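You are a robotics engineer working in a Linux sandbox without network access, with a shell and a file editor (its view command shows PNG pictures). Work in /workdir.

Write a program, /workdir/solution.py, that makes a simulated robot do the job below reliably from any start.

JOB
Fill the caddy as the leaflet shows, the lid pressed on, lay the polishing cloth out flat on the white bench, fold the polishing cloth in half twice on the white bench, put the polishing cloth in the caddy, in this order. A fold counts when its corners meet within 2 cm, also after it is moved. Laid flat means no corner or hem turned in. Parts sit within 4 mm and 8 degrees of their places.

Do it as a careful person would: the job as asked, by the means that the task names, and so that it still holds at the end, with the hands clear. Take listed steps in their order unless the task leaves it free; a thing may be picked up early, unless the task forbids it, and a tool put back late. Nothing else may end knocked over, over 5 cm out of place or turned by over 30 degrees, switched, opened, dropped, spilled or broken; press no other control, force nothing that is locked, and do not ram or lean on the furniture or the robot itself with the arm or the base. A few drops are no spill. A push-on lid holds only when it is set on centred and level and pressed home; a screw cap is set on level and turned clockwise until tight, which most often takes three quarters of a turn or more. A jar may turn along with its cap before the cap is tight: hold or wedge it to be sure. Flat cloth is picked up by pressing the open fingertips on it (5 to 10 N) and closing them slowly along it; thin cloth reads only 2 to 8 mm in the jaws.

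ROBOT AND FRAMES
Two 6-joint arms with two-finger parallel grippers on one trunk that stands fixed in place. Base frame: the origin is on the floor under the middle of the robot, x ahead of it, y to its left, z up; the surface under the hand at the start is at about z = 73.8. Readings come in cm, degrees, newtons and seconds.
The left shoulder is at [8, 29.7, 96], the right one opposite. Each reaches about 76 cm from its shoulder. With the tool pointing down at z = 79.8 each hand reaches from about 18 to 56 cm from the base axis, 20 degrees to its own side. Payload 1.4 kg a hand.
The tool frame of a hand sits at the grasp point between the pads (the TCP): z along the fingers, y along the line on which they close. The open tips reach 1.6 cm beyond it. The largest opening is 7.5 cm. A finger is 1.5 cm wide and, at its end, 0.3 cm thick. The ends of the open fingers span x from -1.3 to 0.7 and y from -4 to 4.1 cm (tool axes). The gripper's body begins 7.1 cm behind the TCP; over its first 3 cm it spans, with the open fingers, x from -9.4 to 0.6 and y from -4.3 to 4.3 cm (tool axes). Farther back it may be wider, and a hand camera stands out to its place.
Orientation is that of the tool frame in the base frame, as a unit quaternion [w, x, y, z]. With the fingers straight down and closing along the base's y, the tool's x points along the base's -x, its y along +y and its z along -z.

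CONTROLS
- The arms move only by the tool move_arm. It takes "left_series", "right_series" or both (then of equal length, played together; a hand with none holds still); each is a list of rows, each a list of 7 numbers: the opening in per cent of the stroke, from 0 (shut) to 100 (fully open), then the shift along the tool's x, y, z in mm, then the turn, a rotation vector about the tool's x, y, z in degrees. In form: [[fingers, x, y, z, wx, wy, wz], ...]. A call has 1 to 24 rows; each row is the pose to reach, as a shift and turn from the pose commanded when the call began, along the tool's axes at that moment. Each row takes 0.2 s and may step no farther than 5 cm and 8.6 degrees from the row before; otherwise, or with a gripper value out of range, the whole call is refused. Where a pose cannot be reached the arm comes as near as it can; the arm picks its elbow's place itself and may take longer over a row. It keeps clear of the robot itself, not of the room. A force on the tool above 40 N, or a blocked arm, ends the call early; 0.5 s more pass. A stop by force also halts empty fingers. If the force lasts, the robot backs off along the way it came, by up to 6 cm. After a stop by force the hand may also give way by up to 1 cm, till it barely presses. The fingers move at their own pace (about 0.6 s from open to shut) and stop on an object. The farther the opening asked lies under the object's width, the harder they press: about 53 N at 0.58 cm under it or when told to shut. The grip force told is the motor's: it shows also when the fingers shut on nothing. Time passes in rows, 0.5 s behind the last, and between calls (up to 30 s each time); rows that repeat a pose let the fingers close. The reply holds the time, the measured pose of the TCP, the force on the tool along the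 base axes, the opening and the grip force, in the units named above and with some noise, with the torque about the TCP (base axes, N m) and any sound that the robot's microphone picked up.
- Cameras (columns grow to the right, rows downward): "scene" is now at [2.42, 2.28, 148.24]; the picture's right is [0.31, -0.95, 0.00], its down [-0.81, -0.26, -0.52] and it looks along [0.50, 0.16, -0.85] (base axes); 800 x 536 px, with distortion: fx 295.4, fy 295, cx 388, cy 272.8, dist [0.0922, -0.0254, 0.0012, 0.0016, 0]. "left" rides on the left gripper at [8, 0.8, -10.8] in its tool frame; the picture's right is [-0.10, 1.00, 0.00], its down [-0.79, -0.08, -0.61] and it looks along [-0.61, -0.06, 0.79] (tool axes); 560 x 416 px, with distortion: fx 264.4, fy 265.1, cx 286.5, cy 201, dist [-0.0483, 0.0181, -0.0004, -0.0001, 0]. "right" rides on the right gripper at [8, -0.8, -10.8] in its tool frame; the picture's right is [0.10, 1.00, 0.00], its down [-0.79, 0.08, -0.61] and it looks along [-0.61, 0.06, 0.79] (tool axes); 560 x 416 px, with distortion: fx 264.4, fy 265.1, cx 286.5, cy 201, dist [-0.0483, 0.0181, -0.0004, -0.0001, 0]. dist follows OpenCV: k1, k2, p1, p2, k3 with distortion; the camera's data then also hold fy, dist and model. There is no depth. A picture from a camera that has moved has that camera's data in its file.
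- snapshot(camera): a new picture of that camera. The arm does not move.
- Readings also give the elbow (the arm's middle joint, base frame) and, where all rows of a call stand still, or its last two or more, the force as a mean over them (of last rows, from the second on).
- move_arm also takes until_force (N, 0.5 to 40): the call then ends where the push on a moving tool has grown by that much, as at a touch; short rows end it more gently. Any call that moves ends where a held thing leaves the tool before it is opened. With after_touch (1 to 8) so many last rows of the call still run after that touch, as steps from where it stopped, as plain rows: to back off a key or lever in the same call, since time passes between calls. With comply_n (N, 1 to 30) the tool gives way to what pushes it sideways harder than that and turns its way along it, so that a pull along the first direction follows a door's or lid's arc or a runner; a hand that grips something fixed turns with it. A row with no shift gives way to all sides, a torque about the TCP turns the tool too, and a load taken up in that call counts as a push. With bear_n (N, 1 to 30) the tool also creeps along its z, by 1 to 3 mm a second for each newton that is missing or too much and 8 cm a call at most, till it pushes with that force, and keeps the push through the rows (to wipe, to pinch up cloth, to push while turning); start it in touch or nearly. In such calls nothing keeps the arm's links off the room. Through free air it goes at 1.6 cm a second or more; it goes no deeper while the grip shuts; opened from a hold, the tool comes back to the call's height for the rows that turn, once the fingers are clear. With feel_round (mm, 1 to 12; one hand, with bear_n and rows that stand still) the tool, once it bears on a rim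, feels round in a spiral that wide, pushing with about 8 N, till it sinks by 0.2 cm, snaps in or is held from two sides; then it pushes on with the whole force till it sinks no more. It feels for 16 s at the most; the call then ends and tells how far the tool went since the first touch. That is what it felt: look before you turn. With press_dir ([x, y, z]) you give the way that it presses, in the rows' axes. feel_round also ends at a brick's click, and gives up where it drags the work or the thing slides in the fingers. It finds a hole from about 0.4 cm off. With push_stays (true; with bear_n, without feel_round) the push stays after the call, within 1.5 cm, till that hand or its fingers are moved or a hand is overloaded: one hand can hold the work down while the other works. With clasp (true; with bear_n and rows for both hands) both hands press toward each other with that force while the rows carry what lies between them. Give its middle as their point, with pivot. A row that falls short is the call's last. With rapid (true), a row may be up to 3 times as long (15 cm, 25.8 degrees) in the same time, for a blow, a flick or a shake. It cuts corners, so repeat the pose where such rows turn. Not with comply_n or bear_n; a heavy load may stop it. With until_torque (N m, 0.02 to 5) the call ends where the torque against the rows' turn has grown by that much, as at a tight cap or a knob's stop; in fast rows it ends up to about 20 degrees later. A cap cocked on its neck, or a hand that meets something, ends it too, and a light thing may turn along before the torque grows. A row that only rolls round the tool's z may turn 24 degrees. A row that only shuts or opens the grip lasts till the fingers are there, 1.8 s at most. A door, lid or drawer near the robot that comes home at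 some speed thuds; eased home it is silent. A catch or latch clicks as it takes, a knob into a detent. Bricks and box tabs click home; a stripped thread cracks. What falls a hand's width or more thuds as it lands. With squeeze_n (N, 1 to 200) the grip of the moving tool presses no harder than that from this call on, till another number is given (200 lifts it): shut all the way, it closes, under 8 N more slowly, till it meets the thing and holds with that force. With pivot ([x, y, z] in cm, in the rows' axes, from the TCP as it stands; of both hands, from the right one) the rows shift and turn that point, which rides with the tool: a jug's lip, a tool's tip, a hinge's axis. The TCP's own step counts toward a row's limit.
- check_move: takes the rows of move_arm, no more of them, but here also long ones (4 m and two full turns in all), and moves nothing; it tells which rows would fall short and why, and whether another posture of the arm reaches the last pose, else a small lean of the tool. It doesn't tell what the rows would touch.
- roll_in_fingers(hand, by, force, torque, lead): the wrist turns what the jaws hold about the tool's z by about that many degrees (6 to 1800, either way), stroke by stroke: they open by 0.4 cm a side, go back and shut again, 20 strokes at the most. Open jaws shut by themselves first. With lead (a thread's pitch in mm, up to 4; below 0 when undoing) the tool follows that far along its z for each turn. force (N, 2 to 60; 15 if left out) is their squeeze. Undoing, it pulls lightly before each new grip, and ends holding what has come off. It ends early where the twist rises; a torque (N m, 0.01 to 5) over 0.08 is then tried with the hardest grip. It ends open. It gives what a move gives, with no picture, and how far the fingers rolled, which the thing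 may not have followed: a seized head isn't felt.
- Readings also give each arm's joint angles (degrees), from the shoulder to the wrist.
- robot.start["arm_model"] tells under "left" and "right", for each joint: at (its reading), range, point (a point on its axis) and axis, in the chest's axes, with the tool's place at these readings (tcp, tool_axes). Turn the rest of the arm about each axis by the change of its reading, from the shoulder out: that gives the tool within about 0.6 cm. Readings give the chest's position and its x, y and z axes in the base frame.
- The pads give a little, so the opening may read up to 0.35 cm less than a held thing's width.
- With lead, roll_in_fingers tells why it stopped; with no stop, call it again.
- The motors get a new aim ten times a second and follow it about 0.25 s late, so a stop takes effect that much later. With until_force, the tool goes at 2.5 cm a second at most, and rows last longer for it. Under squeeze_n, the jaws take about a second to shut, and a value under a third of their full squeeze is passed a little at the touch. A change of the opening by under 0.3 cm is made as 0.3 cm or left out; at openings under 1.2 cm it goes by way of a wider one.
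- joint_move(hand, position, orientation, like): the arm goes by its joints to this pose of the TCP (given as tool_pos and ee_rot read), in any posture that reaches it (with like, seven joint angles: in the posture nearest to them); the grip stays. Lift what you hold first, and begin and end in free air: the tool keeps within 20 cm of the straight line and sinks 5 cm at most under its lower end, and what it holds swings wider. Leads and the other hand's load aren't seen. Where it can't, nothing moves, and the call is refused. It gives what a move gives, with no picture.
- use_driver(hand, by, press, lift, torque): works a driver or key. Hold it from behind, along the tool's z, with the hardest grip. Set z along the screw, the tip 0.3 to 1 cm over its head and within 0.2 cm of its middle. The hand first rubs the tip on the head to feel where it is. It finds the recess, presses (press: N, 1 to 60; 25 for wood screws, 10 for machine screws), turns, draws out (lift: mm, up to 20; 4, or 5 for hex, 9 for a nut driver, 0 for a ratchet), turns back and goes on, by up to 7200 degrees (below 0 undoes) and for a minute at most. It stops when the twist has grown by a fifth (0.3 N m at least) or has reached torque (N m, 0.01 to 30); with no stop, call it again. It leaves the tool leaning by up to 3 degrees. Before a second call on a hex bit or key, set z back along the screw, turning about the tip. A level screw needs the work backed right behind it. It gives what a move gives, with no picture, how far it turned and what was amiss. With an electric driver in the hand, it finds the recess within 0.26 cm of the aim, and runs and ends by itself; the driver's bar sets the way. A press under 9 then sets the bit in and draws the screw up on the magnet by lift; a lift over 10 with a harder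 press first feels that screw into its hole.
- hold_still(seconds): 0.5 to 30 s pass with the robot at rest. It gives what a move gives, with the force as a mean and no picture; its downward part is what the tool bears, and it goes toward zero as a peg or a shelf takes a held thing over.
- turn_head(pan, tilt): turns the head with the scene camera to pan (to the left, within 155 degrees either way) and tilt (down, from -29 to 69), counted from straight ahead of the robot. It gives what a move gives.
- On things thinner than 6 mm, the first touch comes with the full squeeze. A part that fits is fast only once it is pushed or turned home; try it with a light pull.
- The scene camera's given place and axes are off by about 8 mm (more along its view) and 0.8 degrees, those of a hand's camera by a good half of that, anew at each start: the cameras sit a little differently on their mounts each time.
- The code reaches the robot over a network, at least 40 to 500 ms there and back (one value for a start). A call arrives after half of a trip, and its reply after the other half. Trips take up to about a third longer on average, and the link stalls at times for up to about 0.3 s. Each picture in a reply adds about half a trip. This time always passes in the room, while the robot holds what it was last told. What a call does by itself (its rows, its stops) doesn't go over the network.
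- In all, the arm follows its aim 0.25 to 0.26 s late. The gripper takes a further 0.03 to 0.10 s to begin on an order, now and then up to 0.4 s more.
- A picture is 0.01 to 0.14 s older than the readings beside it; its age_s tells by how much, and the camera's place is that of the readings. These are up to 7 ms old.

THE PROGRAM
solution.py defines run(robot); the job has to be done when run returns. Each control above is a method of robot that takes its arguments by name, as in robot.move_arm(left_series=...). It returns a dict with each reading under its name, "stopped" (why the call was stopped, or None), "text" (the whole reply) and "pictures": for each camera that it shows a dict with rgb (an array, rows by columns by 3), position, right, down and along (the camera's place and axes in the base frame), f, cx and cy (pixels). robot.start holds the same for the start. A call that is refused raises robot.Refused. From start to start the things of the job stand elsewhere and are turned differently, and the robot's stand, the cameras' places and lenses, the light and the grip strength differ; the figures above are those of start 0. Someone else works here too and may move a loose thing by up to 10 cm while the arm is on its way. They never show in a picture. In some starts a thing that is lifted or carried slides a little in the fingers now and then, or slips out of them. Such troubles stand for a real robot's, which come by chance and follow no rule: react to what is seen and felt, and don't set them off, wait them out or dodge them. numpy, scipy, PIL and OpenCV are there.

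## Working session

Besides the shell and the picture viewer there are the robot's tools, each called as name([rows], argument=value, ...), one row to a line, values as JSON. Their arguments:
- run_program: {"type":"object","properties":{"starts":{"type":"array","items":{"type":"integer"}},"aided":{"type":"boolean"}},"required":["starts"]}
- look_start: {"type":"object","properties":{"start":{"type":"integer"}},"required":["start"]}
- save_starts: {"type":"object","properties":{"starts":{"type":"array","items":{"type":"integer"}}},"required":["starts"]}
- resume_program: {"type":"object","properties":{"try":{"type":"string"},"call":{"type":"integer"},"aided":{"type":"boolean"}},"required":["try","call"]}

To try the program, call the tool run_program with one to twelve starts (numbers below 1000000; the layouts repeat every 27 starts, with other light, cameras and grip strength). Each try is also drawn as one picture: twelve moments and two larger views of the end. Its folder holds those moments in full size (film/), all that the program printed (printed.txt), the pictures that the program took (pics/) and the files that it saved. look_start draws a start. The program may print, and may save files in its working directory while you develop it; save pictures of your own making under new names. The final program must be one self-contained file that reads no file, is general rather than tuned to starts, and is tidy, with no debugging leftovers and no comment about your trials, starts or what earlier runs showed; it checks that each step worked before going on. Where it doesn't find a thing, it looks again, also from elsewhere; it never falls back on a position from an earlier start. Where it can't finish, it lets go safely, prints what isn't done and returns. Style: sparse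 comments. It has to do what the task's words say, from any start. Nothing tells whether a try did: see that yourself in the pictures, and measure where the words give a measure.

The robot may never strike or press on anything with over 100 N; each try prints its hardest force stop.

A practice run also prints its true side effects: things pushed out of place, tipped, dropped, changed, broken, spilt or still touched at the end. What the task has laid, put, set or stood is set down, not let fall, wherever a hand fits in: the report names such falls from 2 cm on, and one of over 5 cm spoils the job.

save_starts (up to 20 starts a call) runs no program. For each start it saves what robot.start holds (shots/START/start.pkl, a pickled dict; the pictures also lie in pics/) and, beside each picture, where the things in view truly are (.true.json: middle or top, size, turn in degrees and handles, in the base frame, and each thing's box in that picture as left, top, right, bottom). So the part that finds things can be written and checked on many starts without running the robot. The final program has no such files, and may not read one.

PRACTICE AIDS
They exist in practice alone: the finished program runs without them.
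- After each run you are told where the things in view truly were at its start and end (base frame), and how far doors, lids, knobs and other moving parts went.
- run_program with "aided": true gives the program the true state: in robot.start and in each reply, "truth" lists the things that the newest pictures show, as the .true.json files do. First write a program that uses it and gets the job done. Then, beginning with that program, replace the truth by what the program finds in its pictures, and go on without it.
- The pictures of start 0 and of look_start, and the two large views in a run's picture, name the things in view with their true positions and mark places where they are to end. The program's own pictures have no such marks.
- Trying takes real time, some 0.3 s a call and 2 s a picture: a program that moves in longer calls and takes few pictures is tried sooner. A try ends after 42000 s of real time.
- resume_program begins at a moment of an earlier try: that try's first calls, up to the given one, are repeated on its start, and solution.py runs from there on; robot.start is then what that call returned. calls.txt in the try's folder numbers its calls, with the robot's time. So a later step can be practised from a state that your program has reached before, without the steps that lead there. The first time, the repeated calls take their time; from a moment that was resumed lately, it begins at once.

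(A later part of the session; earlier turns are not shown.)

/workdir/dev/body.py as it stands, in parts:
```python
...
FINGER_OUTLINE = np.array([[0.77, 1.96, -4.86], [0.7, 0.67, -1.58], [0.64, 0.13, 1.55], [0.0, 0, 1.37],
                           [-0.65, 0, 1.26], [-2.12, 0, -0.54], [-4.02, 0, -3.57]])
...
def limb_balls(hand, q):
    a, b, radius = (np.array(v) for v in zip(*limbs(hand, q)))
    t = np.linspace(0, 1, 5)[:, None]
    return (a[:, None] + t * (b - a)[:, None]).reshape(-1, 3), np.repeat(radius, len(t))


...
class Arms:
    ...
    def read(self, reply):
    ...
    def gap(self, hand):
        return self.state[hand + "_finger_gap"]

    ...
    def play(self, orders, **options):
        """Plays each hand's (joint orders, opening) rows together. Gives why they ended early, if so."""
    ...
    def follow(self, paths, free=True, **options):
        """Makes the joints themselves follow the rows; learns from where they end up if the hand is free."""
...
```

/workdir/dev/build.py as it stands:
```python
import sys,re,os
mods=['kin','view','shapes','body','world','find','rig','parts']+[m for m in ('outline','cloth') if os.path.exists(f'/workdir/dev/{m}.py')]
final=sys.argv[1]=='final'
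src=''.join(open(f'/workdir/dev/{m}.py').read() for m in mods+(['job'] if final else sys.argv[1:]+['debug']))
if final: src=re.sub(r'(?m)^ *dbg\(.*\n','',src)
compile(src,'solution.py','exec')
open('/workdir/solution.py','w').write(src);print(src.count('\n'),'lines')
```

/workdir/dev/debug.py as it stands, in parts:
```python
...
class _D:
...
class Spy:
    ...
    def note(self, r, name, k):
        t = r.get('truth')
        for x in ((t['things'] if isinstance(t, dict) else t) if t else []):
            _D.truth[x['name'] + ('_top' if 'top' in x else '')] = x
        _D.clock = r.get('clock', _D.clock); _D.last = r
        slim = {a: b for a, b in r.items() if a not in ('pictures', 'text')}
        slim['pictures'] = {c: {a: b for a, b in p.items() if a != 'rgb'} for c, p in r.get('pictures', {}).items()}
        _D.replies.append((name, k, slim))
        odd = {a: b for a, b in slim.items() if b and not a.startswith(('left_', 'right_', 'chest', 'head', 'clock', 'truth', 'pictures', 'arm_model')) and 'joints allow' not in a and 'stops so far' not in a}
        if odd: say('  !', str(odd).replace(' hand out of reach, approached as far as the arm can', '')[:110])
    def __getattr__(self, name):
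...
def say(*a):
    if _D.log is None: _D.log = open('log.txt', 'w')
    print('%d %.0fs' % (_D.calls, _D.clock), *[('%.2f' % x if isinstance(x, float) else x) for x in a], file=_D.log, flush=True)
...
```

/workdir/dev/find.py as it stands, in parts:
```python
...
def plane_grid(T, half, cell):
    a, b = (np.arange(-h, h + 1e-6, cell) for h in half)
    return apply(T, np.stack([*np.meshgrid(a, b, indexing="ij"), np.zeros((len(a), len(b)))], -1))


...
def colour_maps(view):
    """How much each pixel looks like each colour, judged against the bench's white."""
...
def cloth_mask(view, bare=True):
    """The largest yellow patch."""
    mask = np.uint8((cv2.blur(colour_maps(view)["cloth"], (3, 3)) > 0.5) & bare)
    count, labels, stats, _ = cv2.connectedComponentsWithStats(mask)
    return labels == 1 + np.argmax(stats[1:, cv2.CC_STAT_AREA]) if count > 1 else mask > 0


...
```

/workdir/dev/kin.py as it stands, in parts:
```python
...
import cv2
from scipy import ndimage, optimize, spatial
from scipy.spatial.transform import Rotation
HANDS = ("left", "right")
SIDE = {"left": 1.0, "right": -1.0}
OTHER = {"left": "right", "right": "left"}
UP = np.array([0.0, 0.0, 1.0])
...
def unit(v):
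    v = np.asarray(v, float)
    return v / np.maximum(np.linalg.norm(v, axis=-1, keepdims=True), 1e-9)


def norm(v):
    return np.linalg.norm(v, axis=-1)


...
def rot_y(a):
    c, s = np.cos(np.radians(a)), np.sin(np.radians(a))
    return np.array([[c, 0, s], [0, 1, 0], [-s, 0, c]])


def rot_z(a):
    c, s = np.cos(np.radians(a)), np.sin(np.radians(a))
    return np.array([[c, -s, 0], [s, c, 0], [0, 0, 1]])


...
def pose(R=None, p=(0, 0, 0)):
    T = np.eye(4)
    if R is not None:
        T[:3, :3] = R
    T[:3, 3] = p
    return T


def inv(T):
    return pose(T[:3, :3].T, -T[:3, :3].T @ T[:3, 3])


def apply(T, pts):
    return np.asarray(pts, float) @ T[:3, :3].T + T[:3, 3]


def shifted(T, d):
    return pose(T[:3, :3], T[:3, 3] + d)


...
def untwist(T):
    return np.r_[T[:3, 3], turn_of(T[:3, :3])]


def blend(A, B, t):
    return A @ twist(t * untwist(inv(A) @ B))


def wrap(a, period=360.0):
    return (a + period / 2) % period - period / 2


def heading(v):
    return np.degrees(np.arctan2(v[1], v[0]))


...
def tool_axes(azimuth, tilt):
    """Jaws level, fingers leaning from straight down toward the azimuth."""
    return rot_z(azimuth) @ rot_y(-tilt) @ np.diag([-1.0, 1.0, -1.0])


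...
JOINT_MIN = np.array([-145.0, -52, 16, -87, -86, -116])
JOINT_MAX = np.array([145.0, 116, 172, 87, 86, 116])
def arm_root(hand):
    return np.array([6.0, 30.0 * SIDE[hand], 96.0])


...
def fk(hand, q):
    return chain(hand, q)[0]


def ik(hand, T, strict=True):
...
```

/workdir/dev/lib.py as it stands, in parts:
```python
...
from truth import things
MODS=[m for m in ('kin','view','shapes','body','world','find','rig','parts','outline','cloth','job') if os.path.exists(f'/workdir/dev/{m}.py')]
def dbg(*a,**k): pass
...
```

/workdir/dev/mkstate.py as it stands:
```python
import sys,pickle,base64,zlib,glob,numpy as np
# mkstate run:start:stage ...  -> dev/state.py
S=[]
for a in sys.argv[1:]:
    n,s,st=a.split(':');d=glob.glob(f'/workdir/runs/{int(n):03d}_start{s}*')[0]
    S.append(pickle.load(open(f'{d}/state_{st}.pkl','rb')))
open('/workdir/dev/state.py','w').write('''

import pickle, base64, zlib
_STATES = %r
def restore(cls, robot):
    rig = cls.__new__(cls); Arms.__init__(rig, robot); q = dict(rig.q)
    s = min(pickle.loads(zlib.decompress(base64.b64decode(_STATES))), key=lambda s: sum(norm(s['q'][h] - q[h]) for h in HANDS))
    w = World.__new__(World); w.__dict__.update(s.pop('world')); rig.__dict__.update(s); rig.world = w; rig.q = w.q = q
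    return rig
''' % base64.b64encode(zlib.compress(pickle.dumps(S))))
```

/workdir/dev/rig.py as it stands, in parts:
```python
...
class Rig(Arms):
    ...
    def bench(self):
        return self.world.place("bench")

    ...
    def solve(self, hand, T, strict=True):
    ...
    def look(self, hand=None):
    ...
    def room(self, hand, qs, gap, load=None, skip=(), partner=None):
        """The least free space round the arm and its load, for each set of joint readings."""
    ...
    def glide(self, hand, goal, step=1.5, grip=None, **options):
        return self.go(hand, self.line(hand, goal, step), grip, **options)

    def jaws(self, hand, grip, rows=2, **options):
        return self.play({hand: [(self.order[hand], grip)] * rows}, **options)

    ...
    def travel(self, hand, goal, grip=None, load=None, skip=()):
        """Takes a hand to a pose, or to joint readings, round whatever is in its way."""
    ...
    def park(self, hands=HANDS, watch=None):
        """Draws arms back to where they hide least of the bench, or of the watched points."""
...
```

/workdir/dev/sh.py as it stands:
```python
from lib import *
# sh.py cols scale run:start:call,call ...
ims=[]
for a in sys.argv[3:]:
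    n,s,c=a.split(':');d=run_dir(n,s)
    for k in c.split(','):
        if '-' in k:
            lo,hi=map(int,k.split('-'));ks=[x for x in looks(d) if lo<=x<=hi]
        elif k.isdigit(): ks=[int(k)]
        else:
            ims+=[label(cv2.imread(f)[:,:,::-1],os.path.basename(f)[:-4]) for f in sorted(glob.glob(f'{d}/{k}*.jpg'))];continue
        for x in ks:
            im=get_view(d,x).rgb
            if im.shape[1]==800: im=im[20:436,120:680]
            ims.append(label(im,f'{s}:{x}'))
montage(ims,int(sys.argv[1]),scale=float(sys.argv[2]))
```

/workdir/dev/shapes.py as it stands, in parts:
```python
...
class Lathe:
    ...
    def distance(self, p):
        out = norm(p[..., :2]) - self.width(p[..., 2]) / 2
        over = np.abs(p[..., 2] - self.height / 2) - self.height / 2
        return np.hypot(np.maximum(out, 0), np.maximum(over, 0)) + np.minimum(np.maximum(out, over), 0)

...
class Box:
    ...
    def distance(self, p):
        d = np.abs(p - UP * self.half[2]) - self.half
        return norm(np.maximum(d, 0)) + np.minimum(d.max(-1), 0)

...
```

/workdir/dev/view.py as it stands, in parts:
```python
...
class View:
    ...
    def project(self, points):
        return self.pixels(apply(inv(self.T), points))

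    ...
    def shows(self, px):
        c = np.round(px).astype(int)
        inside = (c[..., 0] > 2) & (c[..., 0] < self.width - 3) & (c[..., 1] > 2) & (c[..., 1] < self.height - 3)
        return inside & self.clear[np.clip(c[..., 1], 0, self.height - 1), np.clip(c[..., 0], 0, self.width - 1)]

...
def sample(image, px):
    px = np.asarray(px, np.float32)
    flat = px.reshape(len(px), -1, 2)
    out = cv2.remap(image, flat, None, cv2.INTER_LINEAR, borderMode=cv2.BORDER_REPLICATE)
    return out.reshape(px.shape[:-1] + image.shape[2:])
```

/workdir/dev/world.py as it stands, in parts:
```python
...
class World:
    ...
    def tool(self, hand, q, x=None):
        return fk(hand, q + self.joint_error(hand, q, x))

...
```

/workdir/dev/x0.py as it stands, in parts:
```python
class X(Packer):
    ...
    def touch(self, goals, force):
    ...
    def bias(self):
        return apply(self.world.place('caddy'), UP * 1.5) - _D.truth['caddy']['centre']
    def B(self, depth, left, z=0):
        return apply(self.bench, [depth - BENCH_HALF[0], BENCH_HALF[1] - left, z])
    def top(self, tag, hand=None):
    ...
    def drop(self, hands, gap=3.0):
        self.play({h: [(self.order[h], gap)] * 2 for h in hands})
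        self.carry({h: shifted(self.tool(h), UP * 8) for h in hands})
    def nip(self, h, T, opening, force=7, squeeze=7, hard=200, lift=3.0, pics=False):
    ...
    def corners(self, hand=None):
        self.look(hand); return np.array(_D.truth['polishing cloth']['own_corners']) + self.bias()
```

```bash
cd /workdir/dev && sed -i 's/from scipy import ndimage, optimize, spatial/from scipy import interpolate, ndimage, optimize, spatial/' kin.py && cat > hands.py <<'E'


# ---------------------------------------------------------------- handling cloth

FINGERTIP = np.array([0.0, 0.0, 1.4])


def tips_at(point, R):
    """The tool's pose with the lowest of its fingertips at the point."""
    tips = FINGER_OUTLINE[2:5] * [1, 0, 1] @ R.T
    weight = np.exp((tips[:, 2].min() - tips[:, 2]) / 0.25)
    return pose(R, point - np.r_[(weight @ tips / weight.sum())[:2], tips[:, 2].min()])


def joint_slack(q):
    return -1.0 if q is None else min((q - JOINT_MIN).min(), (JOINT_MAX - q).min())


def least_lean():
    """How far the fingers have to lean outward, by their distance from the arm's root and their height."""
    far, high = np.arange(20, 81, 4), np.arange(70, 127, 7)
    table = [[next((lean for lean in range(-40, 100, 2) if joint_slack(ik("left", pose(
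        tool_axes(0, lean), arm_root("left") * [1, 1, 0] + [d, 0, z]) @ pose(p=-FINGERTIP))) > 7), 110)
        for z in high] for d in far]
    return interpolate.RectBivariateSpline(far, high, table, kx=1, ky=1)


LEAST_LEAN = least_lean()


def aloft(hand, point, azimuth, tilt=0.0):
    """The tool's pose with the fingertips at the point, as near to the wanted axes as the arm allows."""
    out = point - arm_root(hand)
    ahead = heading(out)
    roll = np.clip(wrap(azimuth - ahead), -105, 105)
    lack = max(LEAST_LEAN.ev(norm(out[:2]), point[2]) - tilt * np.cos(np.radians(roll)), 0)
    return pose(rot_z(ahead) @ rot_y(-lack) @ tool_axes(roll, tilt), point) @ pose(p=-FINGERTIP)


def apart(qs):
    """The free space between the two arms."""
    (a, size_a), (b, size_b) = (limb_balls(hand, qs[hand]) for hand in HANDS)
    palms = [apply(fk(hand, qs[hand]), [[-4.4, 0, -8], [-1, 0, -2]]) for hand in HANDS]
    between = spatial.distance.cdist(np.vstack([a, palms[0]]), np.vstack([b, palms[1]]))
    return (between - np.r_[size_a, 5.5, 2.5][:, None] - np.r_[size_b, 5.5, 2.5]).min()
E
sed -i "s/for m in ('outline','cloth')/for m in ('outline','hands','cloth')/" build.py; sed -i "s/'outline','cloth','job'/'outline','hands','cloth','job'/" lib.py
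cat >> x0.py <<'E'
    def tip(self, h): return apply(self.tool(h), FINGERTIP)
    def az(self, h):
        R = self.tool(h)[:3, :3]; return heading(R[:, 1]) - 90
    def sweep(self, ways, step=2.0):
        """ways: {hand: [T...]}; tips move on straight lines"""
        rows = {h: [] for h in ways}; at = {h: self.tool(h) @ pose(p=FINGERTIP) for h in ways}
        for k in range(len(next(iter(ways.values())))):
            to = {h: ways[h][k] @ pose(p=FINGERTIP) for h in ways}
            d = [untwist(inv(at[h]) @ to[h]) for h in ways]
            n = int(max(max(norm(v[:3]) / step, norm(v[3:]) / 6) for v in d)) + 1
            for h in ways: rows[h] += [(self.solve(h, blend(at[h], to[h], t) @ pose(p=-FINGERTIP), False), self.grip[h]) for t in np.linspace(0, 1, n + 1)[1:]]
            at = to
        return self.follow(rows, free=False)
    def pair(self, spots):
        opts = {}
        for h, (p, az) in spots.items():
            opts[h] = []
            for a in range(-110, 111, 10):
                for t in (-12, 5, 20, 35, 47):
                    a0 = heading(p - arm_root(h)) + a; T = tips_at(p, tool_axes(a0, t)); q = self.solve(h, T)
                    if joint_slack(q) > 3 and self.room(h, [q], 4.5, skip=[OTHER[h]])[0] > 0.5: opts[h].append((abs(t + 12) * .5 + abs(wrap(a0 - az, 180)), T, q))
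        best = min(((a[0] + b[0] + 30 * max(0, 7 - apart({'left': a[2], 'right': b[2]})), a[1], b[1]) for a in opts['left'] for b in opts['right']), key=lambda e: e[0])
        say('PAIR', best[0]); return {'left': best[1], 'right': best[2]}
E
cat > x3.py <<'E'
def run(robot):
    r = restore(X, robot); z = r.world.level
    r.drop(['left']); r.park()
    for k in range(3):
        P, c = r.top('a'); S = {}
        for h, k in (('left', 1), ('right', 0)):
            i = unit((c - P[k]) * [1, 1, 0]); p = P[k] + i * 1.5; p[2] = z; S[h] = (p, heading(i))
        G = r.pair(S); g = [r.nip(h, G[h], 4.5, 5, pics=True) for h in HANDS]
        P = r.corners(); say('NIP', g, P[:, 2] - z)
        if min(x[-1] for x in g) > 0.13: break
        r.drop(HANDS); r.park()
    az = {h: r.az(h) for h in HANDS}
    def both(*W): return {h: [aloft(h, r.B(d, 38 - SIDE[h] * half, zz), az[h]) for d, half, zz in W] for h in HANDS}
    r.sweep(both((8, 10, 34)))
    for k in np.arange(11, 18.1, 0.5):
        r.sweep(both((8, k, 34))); far = norm(r.tip('left') - r.tip('right'))
        say('STRETCH', 2 * k, far, [r.state[h + '_wrist_force'][1] for h in HANDS], [r.gap(h) for h in HANDS])
        if 2 * k - far > 2.0: break
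    r.top('hang'); half = far / 2 - 0.5
    r.sweep(both((8, half, 34), (0, half, 31), (8, half, 26), (30, half, 4), (35, half, 1)))
    r.drop(HANDS); r.park(); P, c = r.top('flat')
    dbg("stage", r, "a")
E
python mkstate.py 11:3:filled 11:6:filled 11:7:filled 13:3:a 15:6:a; python build.py state x0 x3
```

```text
1922 lines
```

resume_program(try="015_start6", call=332, aided=true)

```text
start 6: the program ran to its end; ended at 545 s after 37 calls; force stops 0; side effects: none; picture: runs/016_start6/film.png
truly, at the start (base frame, cm): caddy middle [41.1, -39.0, 76.3], turned -96.0 degrees; beeswax tin middle [47.1, -10.5, 77.0], turned -134.0 degrees; round wax brush middle [55.7, -23.1, 80.3], turned -132.0 degrees; small oil flask middle [50.2, 0.3, 79.0], turned -85.0 degrees; cork block middle [42.8, 7.1, 77.2], turned 31.0 degrees; tin lid middle [31.5, -5.5, 75.4], turned 1.0 degrees; polishing cloth middle [41.5, 18.8, 76.9], its own corners [[45.2, 16.0, 74.9], [50.5, 23.3, 75.0], [39.0, 19.3, 80.3], [30.4, 14.9, 74.9]], 26% lying open; white bench top [58.0, -11.7, 74.8], turned -102.0 degrees; caddy top [37.1, -38.6, 75.4], turned -96.0 degrees; brush stand middle [48.6, -23.0, 76.0], turned -102.0 degrees
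truly, at the end (base frame, cm): caddy middle [41.0, -39.0, 76.3], turned -96.0 degrees; beeswax tin middle [52.6, -33.1, 77.6], turned -170.0 degrees; round wax brush middle [52.1, -38.1, 80.9], turned -147.0 degrees; small oil flask middle [51.5, -42.5, 79.6], turned 172.0 degrees; cork block middle [50.9, -47.8, 77.8], turned -96.0 degrees; tin lid middle [52.6, -33.1, 79.5], turned -60.0 degrees; polishing cloth middle [51.6, -7.1, 75.4], its own corners [[50.9, -12.4, 76.1], [61.0, 8.1, 77.1], [36.5, 3.6, 75.0], [43.5, -23.0, 75.9]], 65% lying open; white bench top [58.0, -11.7, 74.8], turned -102.0 degrees; caddy top [37.1, -38.6, 75.4], turned -96.0 degrees
a@37 real 108s
```

```bash
cd /workdir && dev/lg 16 6 0 999 'follow\|route\| at ' 200 | head -30; python dev/sh.py 4 0.6 16:6:c,6-30
```

```text
4 480s TOP a 0.40 [[7.6, 38.5, 0.5], [25.2, 25.2, 0.1], [10.2, 41.5, 0.1], [10.2, 56.1, 0.1]] [22. 22.1 14.6 17.8]
4 480s PAIR 1.47
24 515s NIP [[0.96, 0.19, 0.19], [1.02, 0.37, 0.25]] [0.7 3.8 0.3 0.1]
26 520s STRETCH 22.00 20.90 [-0.3, 4.9] [0.19, 0.25]
27 521s STRETCH 23.00 21.59 [-2.0, 5.6] [0.19, 0.25]
28 522s STRETCH 24.00 21.93 [-2.7, 5.7] [0.19, 0.25]
29 522s TOP hang 0.15 [[5.4, 50.6, 30.0], [8.1, 25.9, 35.8], [8.0, 36.4, 10.6], [6.0, 52.2, 16.5]] [25.5 27.3 17. 13.6]
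37 545s TOP flat 0.65 [[28.3, 50.5, 1.3], [34.0, 28.4, 2.3], [10.9, 37.8, 0.2], [23.2, 62.4, 1.1]] [22.9 25. 27.5 12.9]
37 545s STAGE a
```

View /workdir/v/a.png

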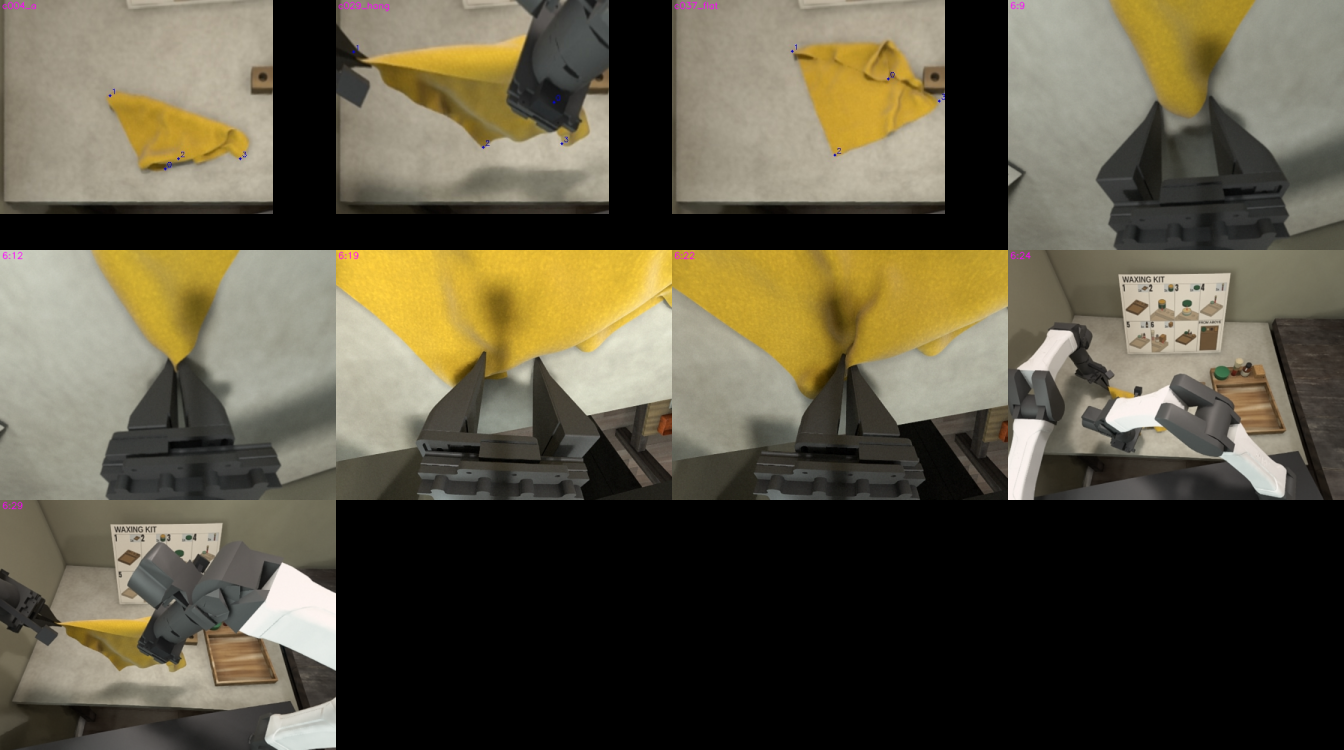

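```bash
cd /workdir/dev && sed -i "s/r.drop(\['left'\]); r.park()/pass/; s/(('left', 1), ('right', 0))/(('left', 1), ('right', 2))/; s/38 - SIDE/34 - SIDE/; s/i \* 1.5/i * 2.0/" x3.py && python mkstate.py 11:3:filled 11:6:filled 11:7:filled 13:3:a 16:6:a; python build.py state x0 x3
```

```text
1922 lines
```

resume_program(try="016_start6", call=369, aided=true)

```text
start 6: the program ran to its end; ended at 610 s after 33 calls; force stops 0; side effects: none; picture: runs/017_start6/film.png
truly, at the start (base frame, cm): caddy middle [41.1, -39.0, 76.3], turned -96.0 degrees; beeswax tin middle [47.1, -10.5, 77.0], turned -134.0 degrees; round wax brush middle [55.7, -23.1, 80.3], turned -132.0 degrees; small oil flask middle [50.2, 0.3, 79.0], turned -85.0 degrees; cork block middle [42.8, 7.1, 77.2], turned 31.0 degrees; tin lid middle [31.5, -5.5, 75.4], turned 1.0 degrees; polishing cloth middle [41.5, 18.8, 76.9], its own corners [[45.2, 16.0, 74.9], [50.5, 23.3, 75.0], [39.0, 19.3, 80.3], [30.4, 14.9, 74.9]], 26% lying open; white bench top [58.0, -11.7, 74.8], turned -102.0 degrees; caddy top [37.1, -38.6, 75.4], turned -96.0 degrees; brush stand middle [48.6, -23.0, 76.0], turned -102.0 degrees
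truly, at the end (base frame, cm): caddy middle [41.0, -39.0, 76.3], turned -96.0 degrees; beeswax tin middle [52.6, -33.1, 77.6], turned -170.0 degrees; round wax brush middle [52.1, -38.1, 80.9], turned -147.0 degrees; small oil flask middle [51.5, -42.5, 79.6], turned 172.0 degrees; cork block middle [50.9, -47.8, 77.8], turned -96.0 degrees; tin lid middle [52.6, -33.1, 79.5], turned -60.0 degrees; polishing cloth middle [50.3, 5.0, 75.4], its own corners [[37.8, 8.6, 74.9], [65.6, 9.9, 76.0], [63.0, -8.2, 75.6], [34.3, -5.2, 74.9]], 68% lying open; white bench top [58.0, -11.7, 74.8], turned -102.0 degrees; caddy top [37.1, -38.6, 75.4], turned -96.0 degrees
a@33 real 110s
```

```bash
cd /workdir && dev/lg 17 6 0 999 'follow\|route\| at ' 200 | head -30; python dev/sh.py 4 0.6 17:6:c,2-20
```

```text
1 545s TOP a 0.65 [[28.3, 50.5, 1.3], [34.0, 28.4, 2.3], [10.9, 37.8, 0.2], [23.2, 62.4, 1.1]] [22.9 25. 27.5 12.9]
1 545s PAIR 68.70
21 579s NIP [[0.65, 0.65, 0.25], [0.25, 0.15, 0.15]] [1.2 3.5 2.7 0.9]
23 585s STRETCH 22.00 20.53 [-3.1, 4.2] [0.25, 0.15]
24 586s STRETCH 23.00 20.88 [-4.8, 5.7] [0.25, 0.15]
25 586s TOP hang 0.14 [[10.2, 36.5, 10.6], [7.6, 23.9, 35.7], [5.8, 43.8, 34.2], [10.7, 48.0, 9.7]] [28.2 20. 25.3 11.5]
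33 610s TOP flat 0.68 [[11.2, 32.6, 0.1], [38.1, 25.7, 1.2], [39.3, 43.9, 0.8], [10.6, 46.9, 0.1]] [27.9 18.3 28.9 14.2]
33 610s STAGE a
```

View /workdir/v/a.png

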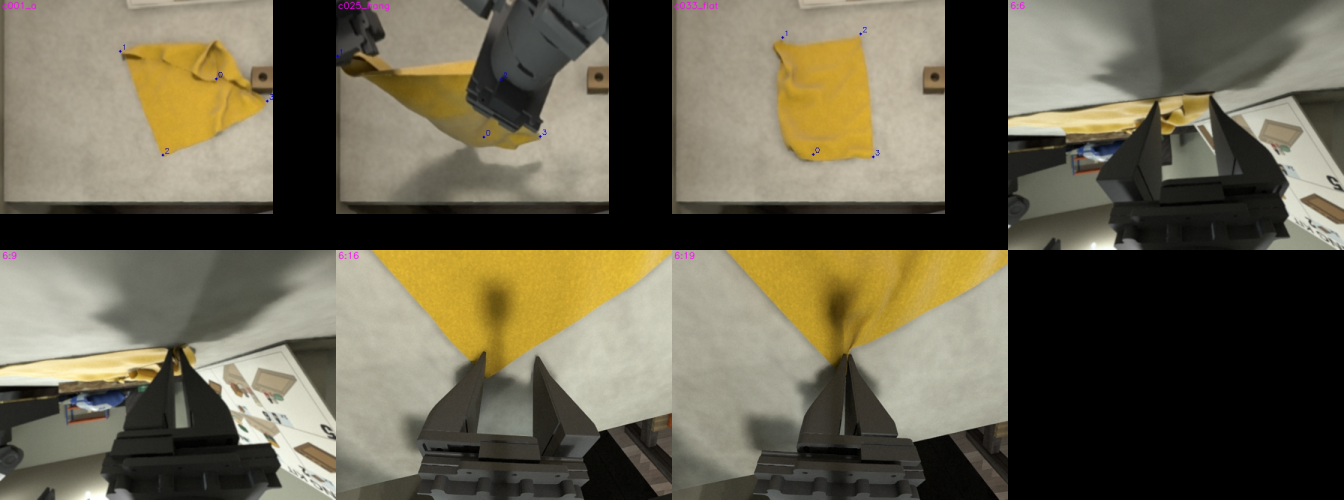

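```bash
cd /workdir/dev && sed -i "s/(('left', 1), ('right', 2))/(('left', 3), ('right', 2))/; s/(30, half, 4), (35, half, 1)/(28, half, 4), (32, half, 1)/" x3.py && python mkstate.py 11:3:filled 11:6:filled 11:7:filled 13:3:a 17:6:a; python build.py state x0 x3
```

```text
1922 lines
```

resume_program(try="017_start6", call=402, aided=true)

```text
start 6: the program ran to its end; ended at 677 s after 37 calls; force stops 0; side effects: none; picture: runs/018_start6/film.png
truly, at the start (base frame, cm): caddy middle [41.1, -39.0, 76.3], turned -96.0 degrees; beeswax tin middle [47.1, -10.5, 77.0], turned -134.0 degrees; round wax brush middle [55.7, -23.1, 80.3], turned -132.0 degrees; small oil flask middle [50.2, 0.3, 79.0], turned -85.0 degrees; cork block middle [42.8, 7.1, 77.2], turned 31.0 degrees; tin lid middle [31.5, -5.5, 75.4], turned 1.0 degrees; polishing cloth middle [41.5, 18.8, 76.9], its own corners [[45.2, 16.0, 74.9], [50.5, 23.3, 75.0], [39.0, 19.3, 80.3], [30.4, 14.9, 74.9]], 26% lying open; white bench top [58.0, -11.7, 74.8], turned -102.0 degrees; caddy top [37.1, -38.6, 75.4], turned -96.0 degrees; brush stand middle [48.6, -23.0, 76.0], turned -102.0 degrees
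truly, at the end (base frame, cm): caddy middle [41.0, -39.0, 76.3], turned -96.0 degrees; beeswax tin middle [52.6, -33.1, 77.6], turned -170.0 degrees; round wax brush middle [52.1, -38.1, 80.9], turned -147.0 degrees; small oil flask middle [51.5, -42.5, 79.6], turned 172.0 degrees; cork block middle [50.9, -47.8, 77.8], turned -96.0 degrees; tin lid middle [52.6, -33.1, 79.5], turned -60.0 degrees; polishing cloth middle [47.8, 5.1, 75.2], its own corners [[35.4, 21.1, 74.9], [34.0, -8.4, 75.5], [52.9, -8.9, 78.2], [58.8, 15.2, 78.1]], 80% lying open; white bench top [58.0, -11.7, 74.8], turned -102.0 degrees; caddy top [37.1, -38.6, 75.4], turned -96.0 degrees; sawdust sack middle [16.9, -81.1, 84.0]; black bag middle [-3.8, -79.7, 81.2]
a@37 real 124s
```

```bash
cd /workdir && dev/lg 18 6 0 999 'follow\|route\| at ' 200 | head -30; python dev/sh.py 4 0.6 18:6:c,2-20
```

```text
1 610s TOP a 0.68 [[11.2, 32.6, 0.1], [38.1, 25.7, 1.2], [39.3, 43.9, 0.8], [10.6, 46.9, 0.1]] [27.9 18.3 28.9 14.2]
1 610s PAIR 81.96
21 644s NIP [[0.25, 0.22, 0.22], [0.62, 0.62, 0.19]] [0.1 0.6 3. 3.2]
23 650s STRETCH 22.00 21.58 [-0.4, 5.4] [0.19, 0.19]
24 650s STRETCH 23.00 22.77 [0.1, 0.1] [0.19, 0.19]
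25 651s STRETCH 24.00 23.58 [-1.7, 3.4] [0.19, 0.19]
26 652s STRETCH 25.00 23.90 [-2.5, 6.2] [0.19, 0.19]
27 653s STRETCH 26.00 24.14 [-3.8, 7.1] [0.19, 0.19]
28 654s STRETCH 27.00 24.31 [-5.0, 4.0] [0.19, 0.19]
29 654s TOP hang 0.13 [[5.4, 21.9, 8.3], [6.8, 49.6, 12.5], [6.8, 48.1, 35.7], [5.8, 22.4, 34.6]] [28.1 23.3 25.7 26.3]
37 676s TOP flat 0.80 [[6.3, 20.9, 0.1], [10.9, 50.1, 0.7], [29.5, 46.7, 3.4], [30.4, 21.9, 3.3]] [29.5 19.1 24.8 24.3]
37 676s STAGE a
```

View /workdir/v/a.png

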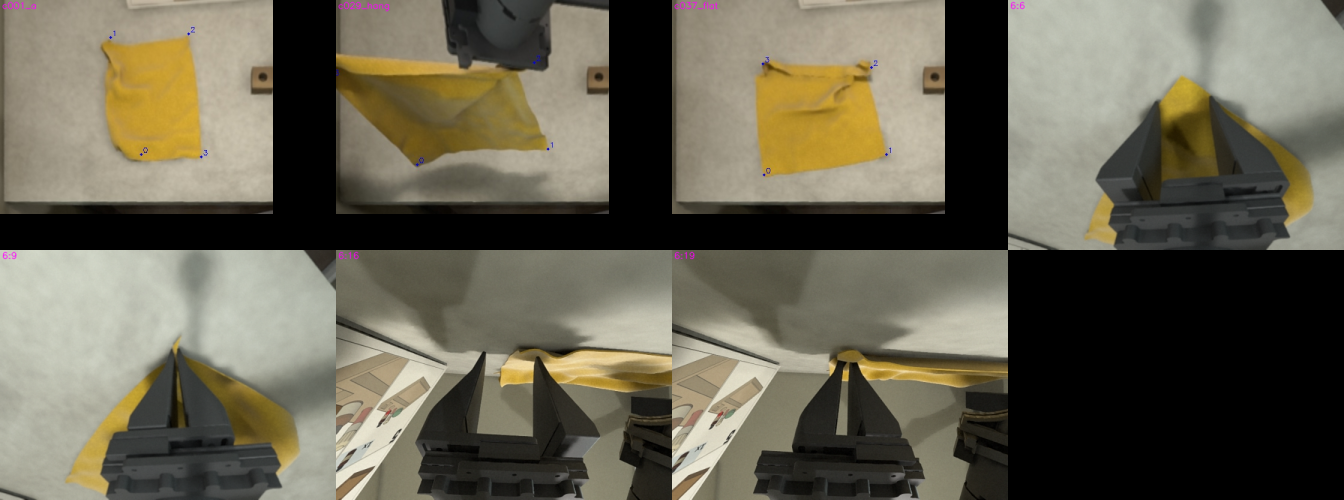

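```bash
cd /workdir/dev && cat > outline.py <<'E'


# ---------------------------------------------------------------- the cloth's outline

class Outline:
    """The cloth as seen in one picture, laid onto a level plane."""

    CELL, STEP = 0.125, 0.25

    def __init__(self, view, plane, half, bare):
        self.plane, self.half = plane, np.array(half, float)
        grid = plane_grid(plane, half, self.CELL)
        px = view.project(grid)
        self.known = view.shows(px) & (apply(inv(view.T), grid)[..., 2] > 1) & (sample(np.float32(bare), px) > 0.5)
        r, g, b = cv2.split(view.smooth / view.white.astype(np.float32))
        rich = (np.minimum(r, g) - b) / (0.5 * (r + g) + 0.04)
        rough = cloth_mask(view, bare & view.clear)
        full = np.median(rich[rough]) if rough.any() else 1.0
        near = cv2.dilate(np.uint8(rough), np.ones((5, 5), np.uint8))
        self.mask = ndimage.binary_fill_holes((sample(rich * near, px) > 0.47 * full) & self.known)
        self.area = self.mask.sum() * self.CELL ** 2

    def place(self, cells):
        cells = np.asarray(cells, float)
        return apply(self.plane, np.concatenate([cells * self.CELL - self.half, 0 * cells[..., :1]], -1))

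    def cells(self, points):
        return (apply(inv(self.plane), points)[..., :2] + self.half) / self.CELL
E
python - <<'E'
import re
s=open('/workdir/dev/find.py').read()
s=s.replace('''    """The largest yellow patch."""
    mask = np.uint8((cv2.blur(colour_maps(view)["cloth"], (3, 3)) > 0.5) & bare)
    count, labels, stats, _ = cv2.connectedComponentsWithStats(mask)
    return labels == 1 + np.argmax(stats[1:, cv2.CC_STAT_AREA]) if count > 1 else mask > 0
''','''    """The larger yellow patches."""
    mask = np.uint8((cv2.blur(colour_maps(view)["cloth"], (3, 3)) > 0.5) & bare)
    _, labels, stats, _ = cv2.connectedComponentsWithStats(mask)
    areas = np.r_[0, stats[1:, cv2.CC_STAT_AREA]]
    return (areas > max(40, 0.03 * areas.max()))[labels]
''')
open('/workdir/dev/find.py','w').write(s)
E
cat >> x0.py <<'E'
    def near(self, h, p, out, tag=None):
        v = self.look(h); o = Outline(v, pose(self.bench[:3, :3], np.r_[p[:2], self.world.level + 0.1]), (7, 7), np.ones_like(v.clear))
        Q = o.place(np.argwhere(o.mask))
        if tag: self.tiles.append(cv2.putText(np.ascontiguousarray(sample(v.rgb, v.project(plane_grid(o.plane, (7, 7), 0.125)))[::-1, ::-1]), tag, (2, 10), 0, 0.35, (255, 0, 255), 1))
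        if not len(Q): return p
        c = Q[np.argmax(Q @ out)]; c[2] = self.world.level
        return c
    def sheet(self, tag, cols=8):
        T = self.tiles + [0 * self.tiles[0]] * (-len(self.tiles) % cols)
        dbg('image', self, tag, np.vstack([np.hstack(T[k:k + cols]) for k in range(0, len(T), cols)])); self.tiles = []
E
cat > x4.py <<'E'
def run(robot):
    r = restore(X, robot); z = r.world.level; r.tiles = []; n = 0
    P = r.corners()
    for kind, inset, opening, tilt, force in [(k, i, o, t, 5) for t in (-12, 30) for k, i, o in (('d', 1.2, 3), ('d', 2.0, 3), ('d', 2.0, 4.5), ('e', 1.5, 3), ('e', 2.3, 3.5), ('e', 3, 4.5), ('a', 2, 3), ('a', 3, 4))]:
      for h, k in (('left', 0), ('right', 1)):
        e1 = unit((P[1 - k] - P[k]) * [1, 1, 0]); e2 = np.cross(UP, e1) * SIDE[h]; i = unit(e1 + e2)
        def goal(c):
            p, y = {'d': (c + i * inset, np.cross(UP, i)), 'e': (c + e2 * 0.9 + e1 * (inset - opening / 2), e1), 'a': (c + i * (inset - opening / 2), i)}[kind]
            ahead = heading(p - arm_root(h)); return tips_at(p, tool_axes(ahead + wrap(heading(y) - 90 - ahead, 180), tilt))
        c = np.r_[P[k][:2], z]
        r.travel(h, shifted(goal(c), UP * 5), opening); c = r.near(h, c, -i); T = goal(c)
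        r.glide(h, shifted(T, UP * 1.5)); r.touch({h: T}, force); miss = (inv(T) @ r.tool(h))[:2, 3]
        r.jaws(h, 0.0, 1, squeeze_n=20); g = [r.gap(h)]
        r.jaws(h, 0.0, 1, squeeze_n=200); g.append(r.gap(h))
        r.sweep({h: [shifted(T, UP * 5 + i * 1.5)]}); g.append(r.gap(h)); up = r.corners(h)[k, 2] - z
        r.sweep({h: [shifted(T, UP * 0.5 - i * 0.8)]}); r.jaws(h, opening)
        r.sweep({h: [shifted(T, UP * 1.5 - i * 2.5), shifted(T, UP * 6)]}); c2 = r.near(h, c, -i, '%d %s%.1f' % (n, kind, inset))
        P = np.array(_D.truth['polishing cloth']['own_corners']) + r.bias()
        say('TRY', n, h[0], kind, inset, opening, tilt, miss.round(1), g, 'up %.1f rest %.1f moved %.1f' % (up, P[k, 2] - z, (c2 - c) @ i)); n += 1
        r.glide(h, shifted(T, UP * 9 - e1 * 5))
    r.sheet('tiles'); r.park(); r.top('end'); dbg("stage", r, "a")
E
python mkstate.py 11:3:filled 11:6:filled 11:7:filled 13:3:a 18:6:a; python build.py state x0 x4
```

```text
1960 lines
```

resume_program(try="018_start6", call=439, aided=true)

```text
start 6: the program ran to its end; ended at 1290 s after 512 calls; force stops 0; side effects: none; picture: runs/019_start6/film.png
truly, at the start (base frame, cm): caddy middle [41.1, -39.0, 76.3], turned -96.0 degrees; beeswax tin middle [47.1, -10.5, 77.0], turned -134.0 degrees; round wax brush middle [55.7, -23.1, 80.3], turned -132.0 degrees; small oil flask middle [50.2, 0.3, 79.0], turned -85.0 degrees; cork block middle [42.8, 7.1, 77.2], turned 31.0 degrees; tin lid middle [31.5, -5.5, 75.4], turned 1.0 degrees; polishing cloth middle [41.5, 18.8, 76.9], its own corners [[45.2, 16.0, 74.9], [50.5, 23.3, 75.0], [39.0, 19.3, 80.3], [30.4, 14.9, 74.9]], 26% lying open; white bench top [58.0, -11.7, 74.8], turned -102.0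 degrees; caddy top [37.1, -38.6, 75.4], turned -96.0 degrees; brush stand middle [48.6, -23.0, 76.0], turned -102.0 degrees
truly, at the end (base frame, cm): caddy middle [41.0, -39.0, 76.3], turned -96.0 degrees; beeswax tin middle [52.6, -33.1, 77.6], turned -170.0 degrees; round wax brush middle [52.1, -38.1, 80.9], turned -147.0 degrees; small oil flask middle [51.5, -42.5, 79.6], turned 172.0 degrees; cork block middle [50.9, -47.8, 77.8], turned -96.0 degrees; tin lid middle [52.6, -33.1, 79.5], turned -60.0 degrees; polishing cloth middle [35.9, 7.0, 74.5], its own corners [[27.8, 18.0, 66.0], [22.8, -7.0, 74.9], [51.0, -5.9, 74.9], [48.3, 22.4, 76.7]], 84% lying open; white bench top [58.0, -11.7, 74.8], turned -102.0 degrees; caddy top [37.1, -38.6, 75.4], turned -96.0 degrees
a@512 real 590s
```

```bash
cd /workdir && dev/lg 19 6 0 999 'follow\|route\| at ' 200 | cut -d' ' -f3- | head -40; python dev/sh.py 2 1 19:6:c
```

```text
TRY 0 l d 1.20 3 -12 [ 0.1 -0.1] [0.22, 0.19, 0.19] up 5.2 rest 0.5 moved -0.8
TRY 1 r d 1.20 3 -12 [ 0.2 -0. ] [0.0, 0.0, 0.0] up 0.5 rest 0.5 moved -0.9
TRY 2 l d 2.00 3 -12 [0.1 0.1] [0.22, 0.19, 0.19] up 5.8 rest 0.7 moved -0.9
TRY 3 r d 2.00 3 -12 [-0.1 -0.2] [0.0, 0.0, 0.0] up 0.4 rest 0.5 moved -0.9
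TRY 4 l d 2.00 4.50 -12 [0. 0.1] [0.28, 0.22, 0.22] up 6.5 rest 0.5 moved -1.2
TRY 5 r d 2.00 4.50 -12 [-0.1 -0. ] [0.25, 0.19, 0.19] up 6.0 rest 0.8 moved -1.4
TRY 6 l e 1.50 3 -12 [-0.1 0. ] [0.81, 0.81, 0.15] up 5.1 rest 0.7 moved -0.9
! {'stopped': 'stopped in row 3 (right hand): the held thing left the tool; the commanded pose is now the measur
TRY 7 r e 1.50 3 -12 [ 0. -0.1] [0.0, 0.0, 0.0] up 0.8 rest 0.7 moved -0.6
TRY 8 l e 2.30 3.50 -12 [ 0.1 -0.1] [0.19, 0.19, 0.19] up 5.7 rest 0.6 moved -1.2
TRY 9 r e 2.30 3.50 -12 [-0. -0.1] [0.25, 0.19, 0.19] up 5.7 rest 0.8 moved -1.9
TRY 10 l e 3 4.50 -12 [0.5 0.1] [0.06, 0.06, 0.06] up -2.0 rest -2.0 moved -1.5
TRY 11 r e 3 4.50 -12 [ 0. -0.1] [0.25, 0.22, 0.22] up 5.6 rest 0.8 moved -0.8
TRY 12 l a 2 3 -12 [-0. -0.1] [0.0, 0.0, 0.0] up -6.5 rest -6.6 moved -0.7
! {'right': "row 23 (row 23: the arm would meet the robot's body; short by 0.4 cm and 6.0 degrees)"}
! {'right': "row 5 (row 5: the arm would meet the robot's body; short by 1.7 cm and 6.0 degrees)"}
! {'right': "row 4 (row 4: the arm would meet the robot's body; short by 2.0 cm and 5.0 degrees)"}
! {'right': "row 5 (row 5: the arm would meet the robot's body; short by 2.6 cm and 6.0 degrees)"}
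! {'right': "row 6 (row 6: the arm would meet the robot's body; short by 0.9 cm and 2.0 degrees)"}
! {'right': "row 1 (row 1: the arm would meet the robot's body; short by 1.0 cm and 3.0 degrees)"}
! {'right': "row 1 (row 1: the arm would meet the robot's body; short by 0.5 cm and 1.0 degrees)"}
! {'right': "row 1 (row 1: the arm would meet the robot's body; short by 2.8 cm and 6.0 degrees)"}
! {'right': "row 3 (row 3: the arm would meet the robot's body; short by 0.5 cm and 2.0 degrees)"}
! {'right': "row 1 (row 1: the arm would meet the robot's body; short by 2.4 cm and 2.0 degrees)"}
TRY 13 r a 2 3 -12 [ 0. -5.5] [0.0, 0.0, 0.0] up 0.8 rest 0.8 moved -2.3
TRY 14 l a 3 4 -12 [-0. -0.1] [0.0, 0.0, 0.0] up -7.8 rest -7.9 moved -0.7
! {'right': "row 1 (row 1: the arm would meet the robot's body; short by 1.9 cm and 2.0 degrees)"}
! {'right': "row 3 (row 3: the arm would meet the robot's body; short by 1.2 cm and 3.0 degrees)"}
! {'right': "row 4 (row 4: the arm would meet the robot's body; short by 1.9 cm and 5.0 degrees)"}
! {'right': "row 4 (row 4: the arm would meet the robot's body; short by 0.9 cm and 2.0 degrees)"}
! {'right': "row 7 (row 7: the arm would meet the robot's body; short by 0.9 cm and 2.0 degrees)"}
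! {'right': "row 1 (row 1: the arm would meet the robot's body; short by 1.4 cm and 3.0 degrees)"}
! {'right': "row 2 (row 2: the arm would meet the robot's body; short by 0.5 cm and 1.0 degrees)"}
! {'right': "row 1 (row 1: the arm would meet the robot's body; short by 3.2 cm and 7.0 degrees)"}
! {'right': "row 1 (row 1: the arm would meet the robot's body; short by 1.9 cm and 1.0 degrees)"}
TRY 15 r a 3 4 -12 [-2.6 -6.4] [0.0, 0.0, 0.0] up 0.5 rest 0.5 moved 0.0
! {'left': "row 2 (row 2: the arm would meet the robot's body; short by 0.6 cm and 0.0 degrees)"}
TRY 16 l d 1.20 3 30 [ 1.6 -0.7] [0.0, 0.0, 0.0] up -7.9 rest -7.9 moved -4.7
! {'right': "row 1 (row 1: the arm would meet the robot's body; short by 1.6 cm and 2.0 degrees)"}
! {'right': "row 1 (row 1: the arm would meet the robot's body; short by 1.7 cm and 1.0 degrees)"}
```

View /workdir/v/a.png

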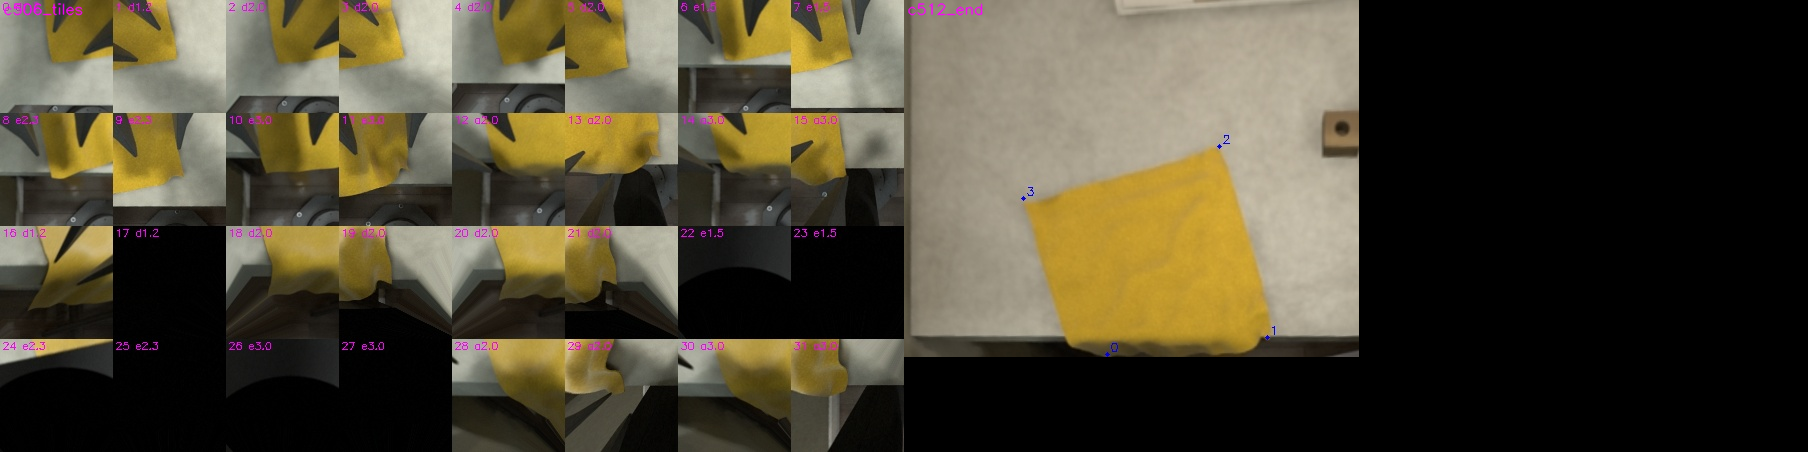

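```bash
cd /workdir/dev && sed -i "s/    if odd: say('  !'/    if odd and _D.calls > getattr(_D, 'quiet', 0): _D.quiet = _D.calls + 6 * ('stopped' not in odd); say('  !'/" debug.py && cat >> x0.py <<'E'
    def take(self, h, c, e1, e2, kind='e', tilt=-12, pics=False, bite=2.6, side=1.0):
        i = unit(e1 + e2)
        for n in range(4):
            opening = 4.0 + max(0, bite - 3)
            def goal(c):
                p, y = {'d': (c + i * (1.9 + .3 * n), np.cross(UP, i)), 'e': (c + e2 * (side + .25 * n) + e1 * (bite + .2 * n - opening / 2), e1), 'f': (c + e1 * (side + .25 * n) + e2 * (bite + .2 * n - opening / 2), e2)}[kind]
                ahead = heading(p - arm_root(h))
                for t in sorted(range(-36, 49, 6), key=lambda t: abs(t - tilt)):
                    T = tips_at(p, tool_axes(ahead + wrap(heading(y) - 90 - ahead, 180), t))
                    if joint_slack(self.solve(h, shifted(T, UP * 5))) > 3: return T
                say('NO REACH', h); return T
            c = np.r_[c[:2], self.world.level]
            self.travel(h, shifted(goal(c), UP * 5), opening); c = self.near(h, c, -i); T = goal(c)
            self.glide(h, shifted(T, UP * 1.5)); self.touch({h: T}, 5)
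            self.jaws(h, 0.0, 1, squeeze_n=20); g = [self.gap(h)]
            self.jaws(h, 0.0, 1, squeeze_n=200); g.append(self.gap(h))
            self.sweep({h: [shifted(T, UP * 2 + e1 * 2.0 + e2 * .5)]}, 1.0); g.append(self.gap(h)); say('TAKE', h, kind, g, 'tilt %.0f' % np.degrees(np.arcsin(-T[2, 0])))
            if pics: self.look(h)
            if g[-1] > 0.11: return c
    def unreel(self, ends, n=7, height=9.0, tilts=(-12, -12)):
        W = {}
        for h, b in ends.items():
            a, az = self.tip(h), self.az(h)
            W[h] = [aloft(h, a + (b - a) * (1 - np.cos(np.pi * t)) / 2 + UP * height * np.sin(np.pi * t), az, tilts[0] + t * (tilts[1] - tilts[0])) for t in np.linspace(0, 1, n + 1)[1:]]
        self.sweep(W, 1.5); self.sweep({h: w[-1:] for h, w in W.items()})
E
cat > x5.py <<'E'
def run(robot):
    r = restore(X, robot); z = r.world.level; r.tiles = []; F = np.array([1, 1, 0])
    P = r.corners()
    u = unit((P[2] - P[3]) * F); v = -np.cross(UP, u)
    r.take('left', P[3], u, v); r.take('right', P[2], -u, v)
    r.sweep({h: [aloft(h, r.B(d, 36 - SIDE[h] * 12.3, zz), heading(r.bench[:3, 0])) for d, zz in ((31, 2.5), (37, 1.5), (38, 0.6))] for h in HANDS}, 1.0)
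    r.drop(HANDS, 4.0); r.park(); P, c = r.top('flat'); dbg("stage", r, "flat")
    u = unit((P[2] - P[3]) * F); v = -np.cross(UP, u); P[:, 2] = z
    r.take('left', P[3], u, v, pics=True); r.take('right', P[2], -u, v, pics=True)
    r.unreel({'left': P[0] + 2.6 * u - v + UP, 'right': P[1] - 2.6 * u - v + UP}, tilts=(10, -12))
    for h in HANDS: r.look(h)
    r.play({h: [(r.order[h], 4.0)] * 2 for h in HANDS})
    for h in HANDS: r.look(h)
    r.drop(HANDS, 4.0); r.park(); P, c = r.top('fold1'); dbg("stage", r, "fold1"); say('MEET', norm(P[0] - P[3]), norm(P[1] - P[2]))
E
python mkstate.py 11:3:filled 11:6:filled 11:7:filled 13:3:a 19:6:a; python build.py state x0 x5
```

```text
1978 lines
```

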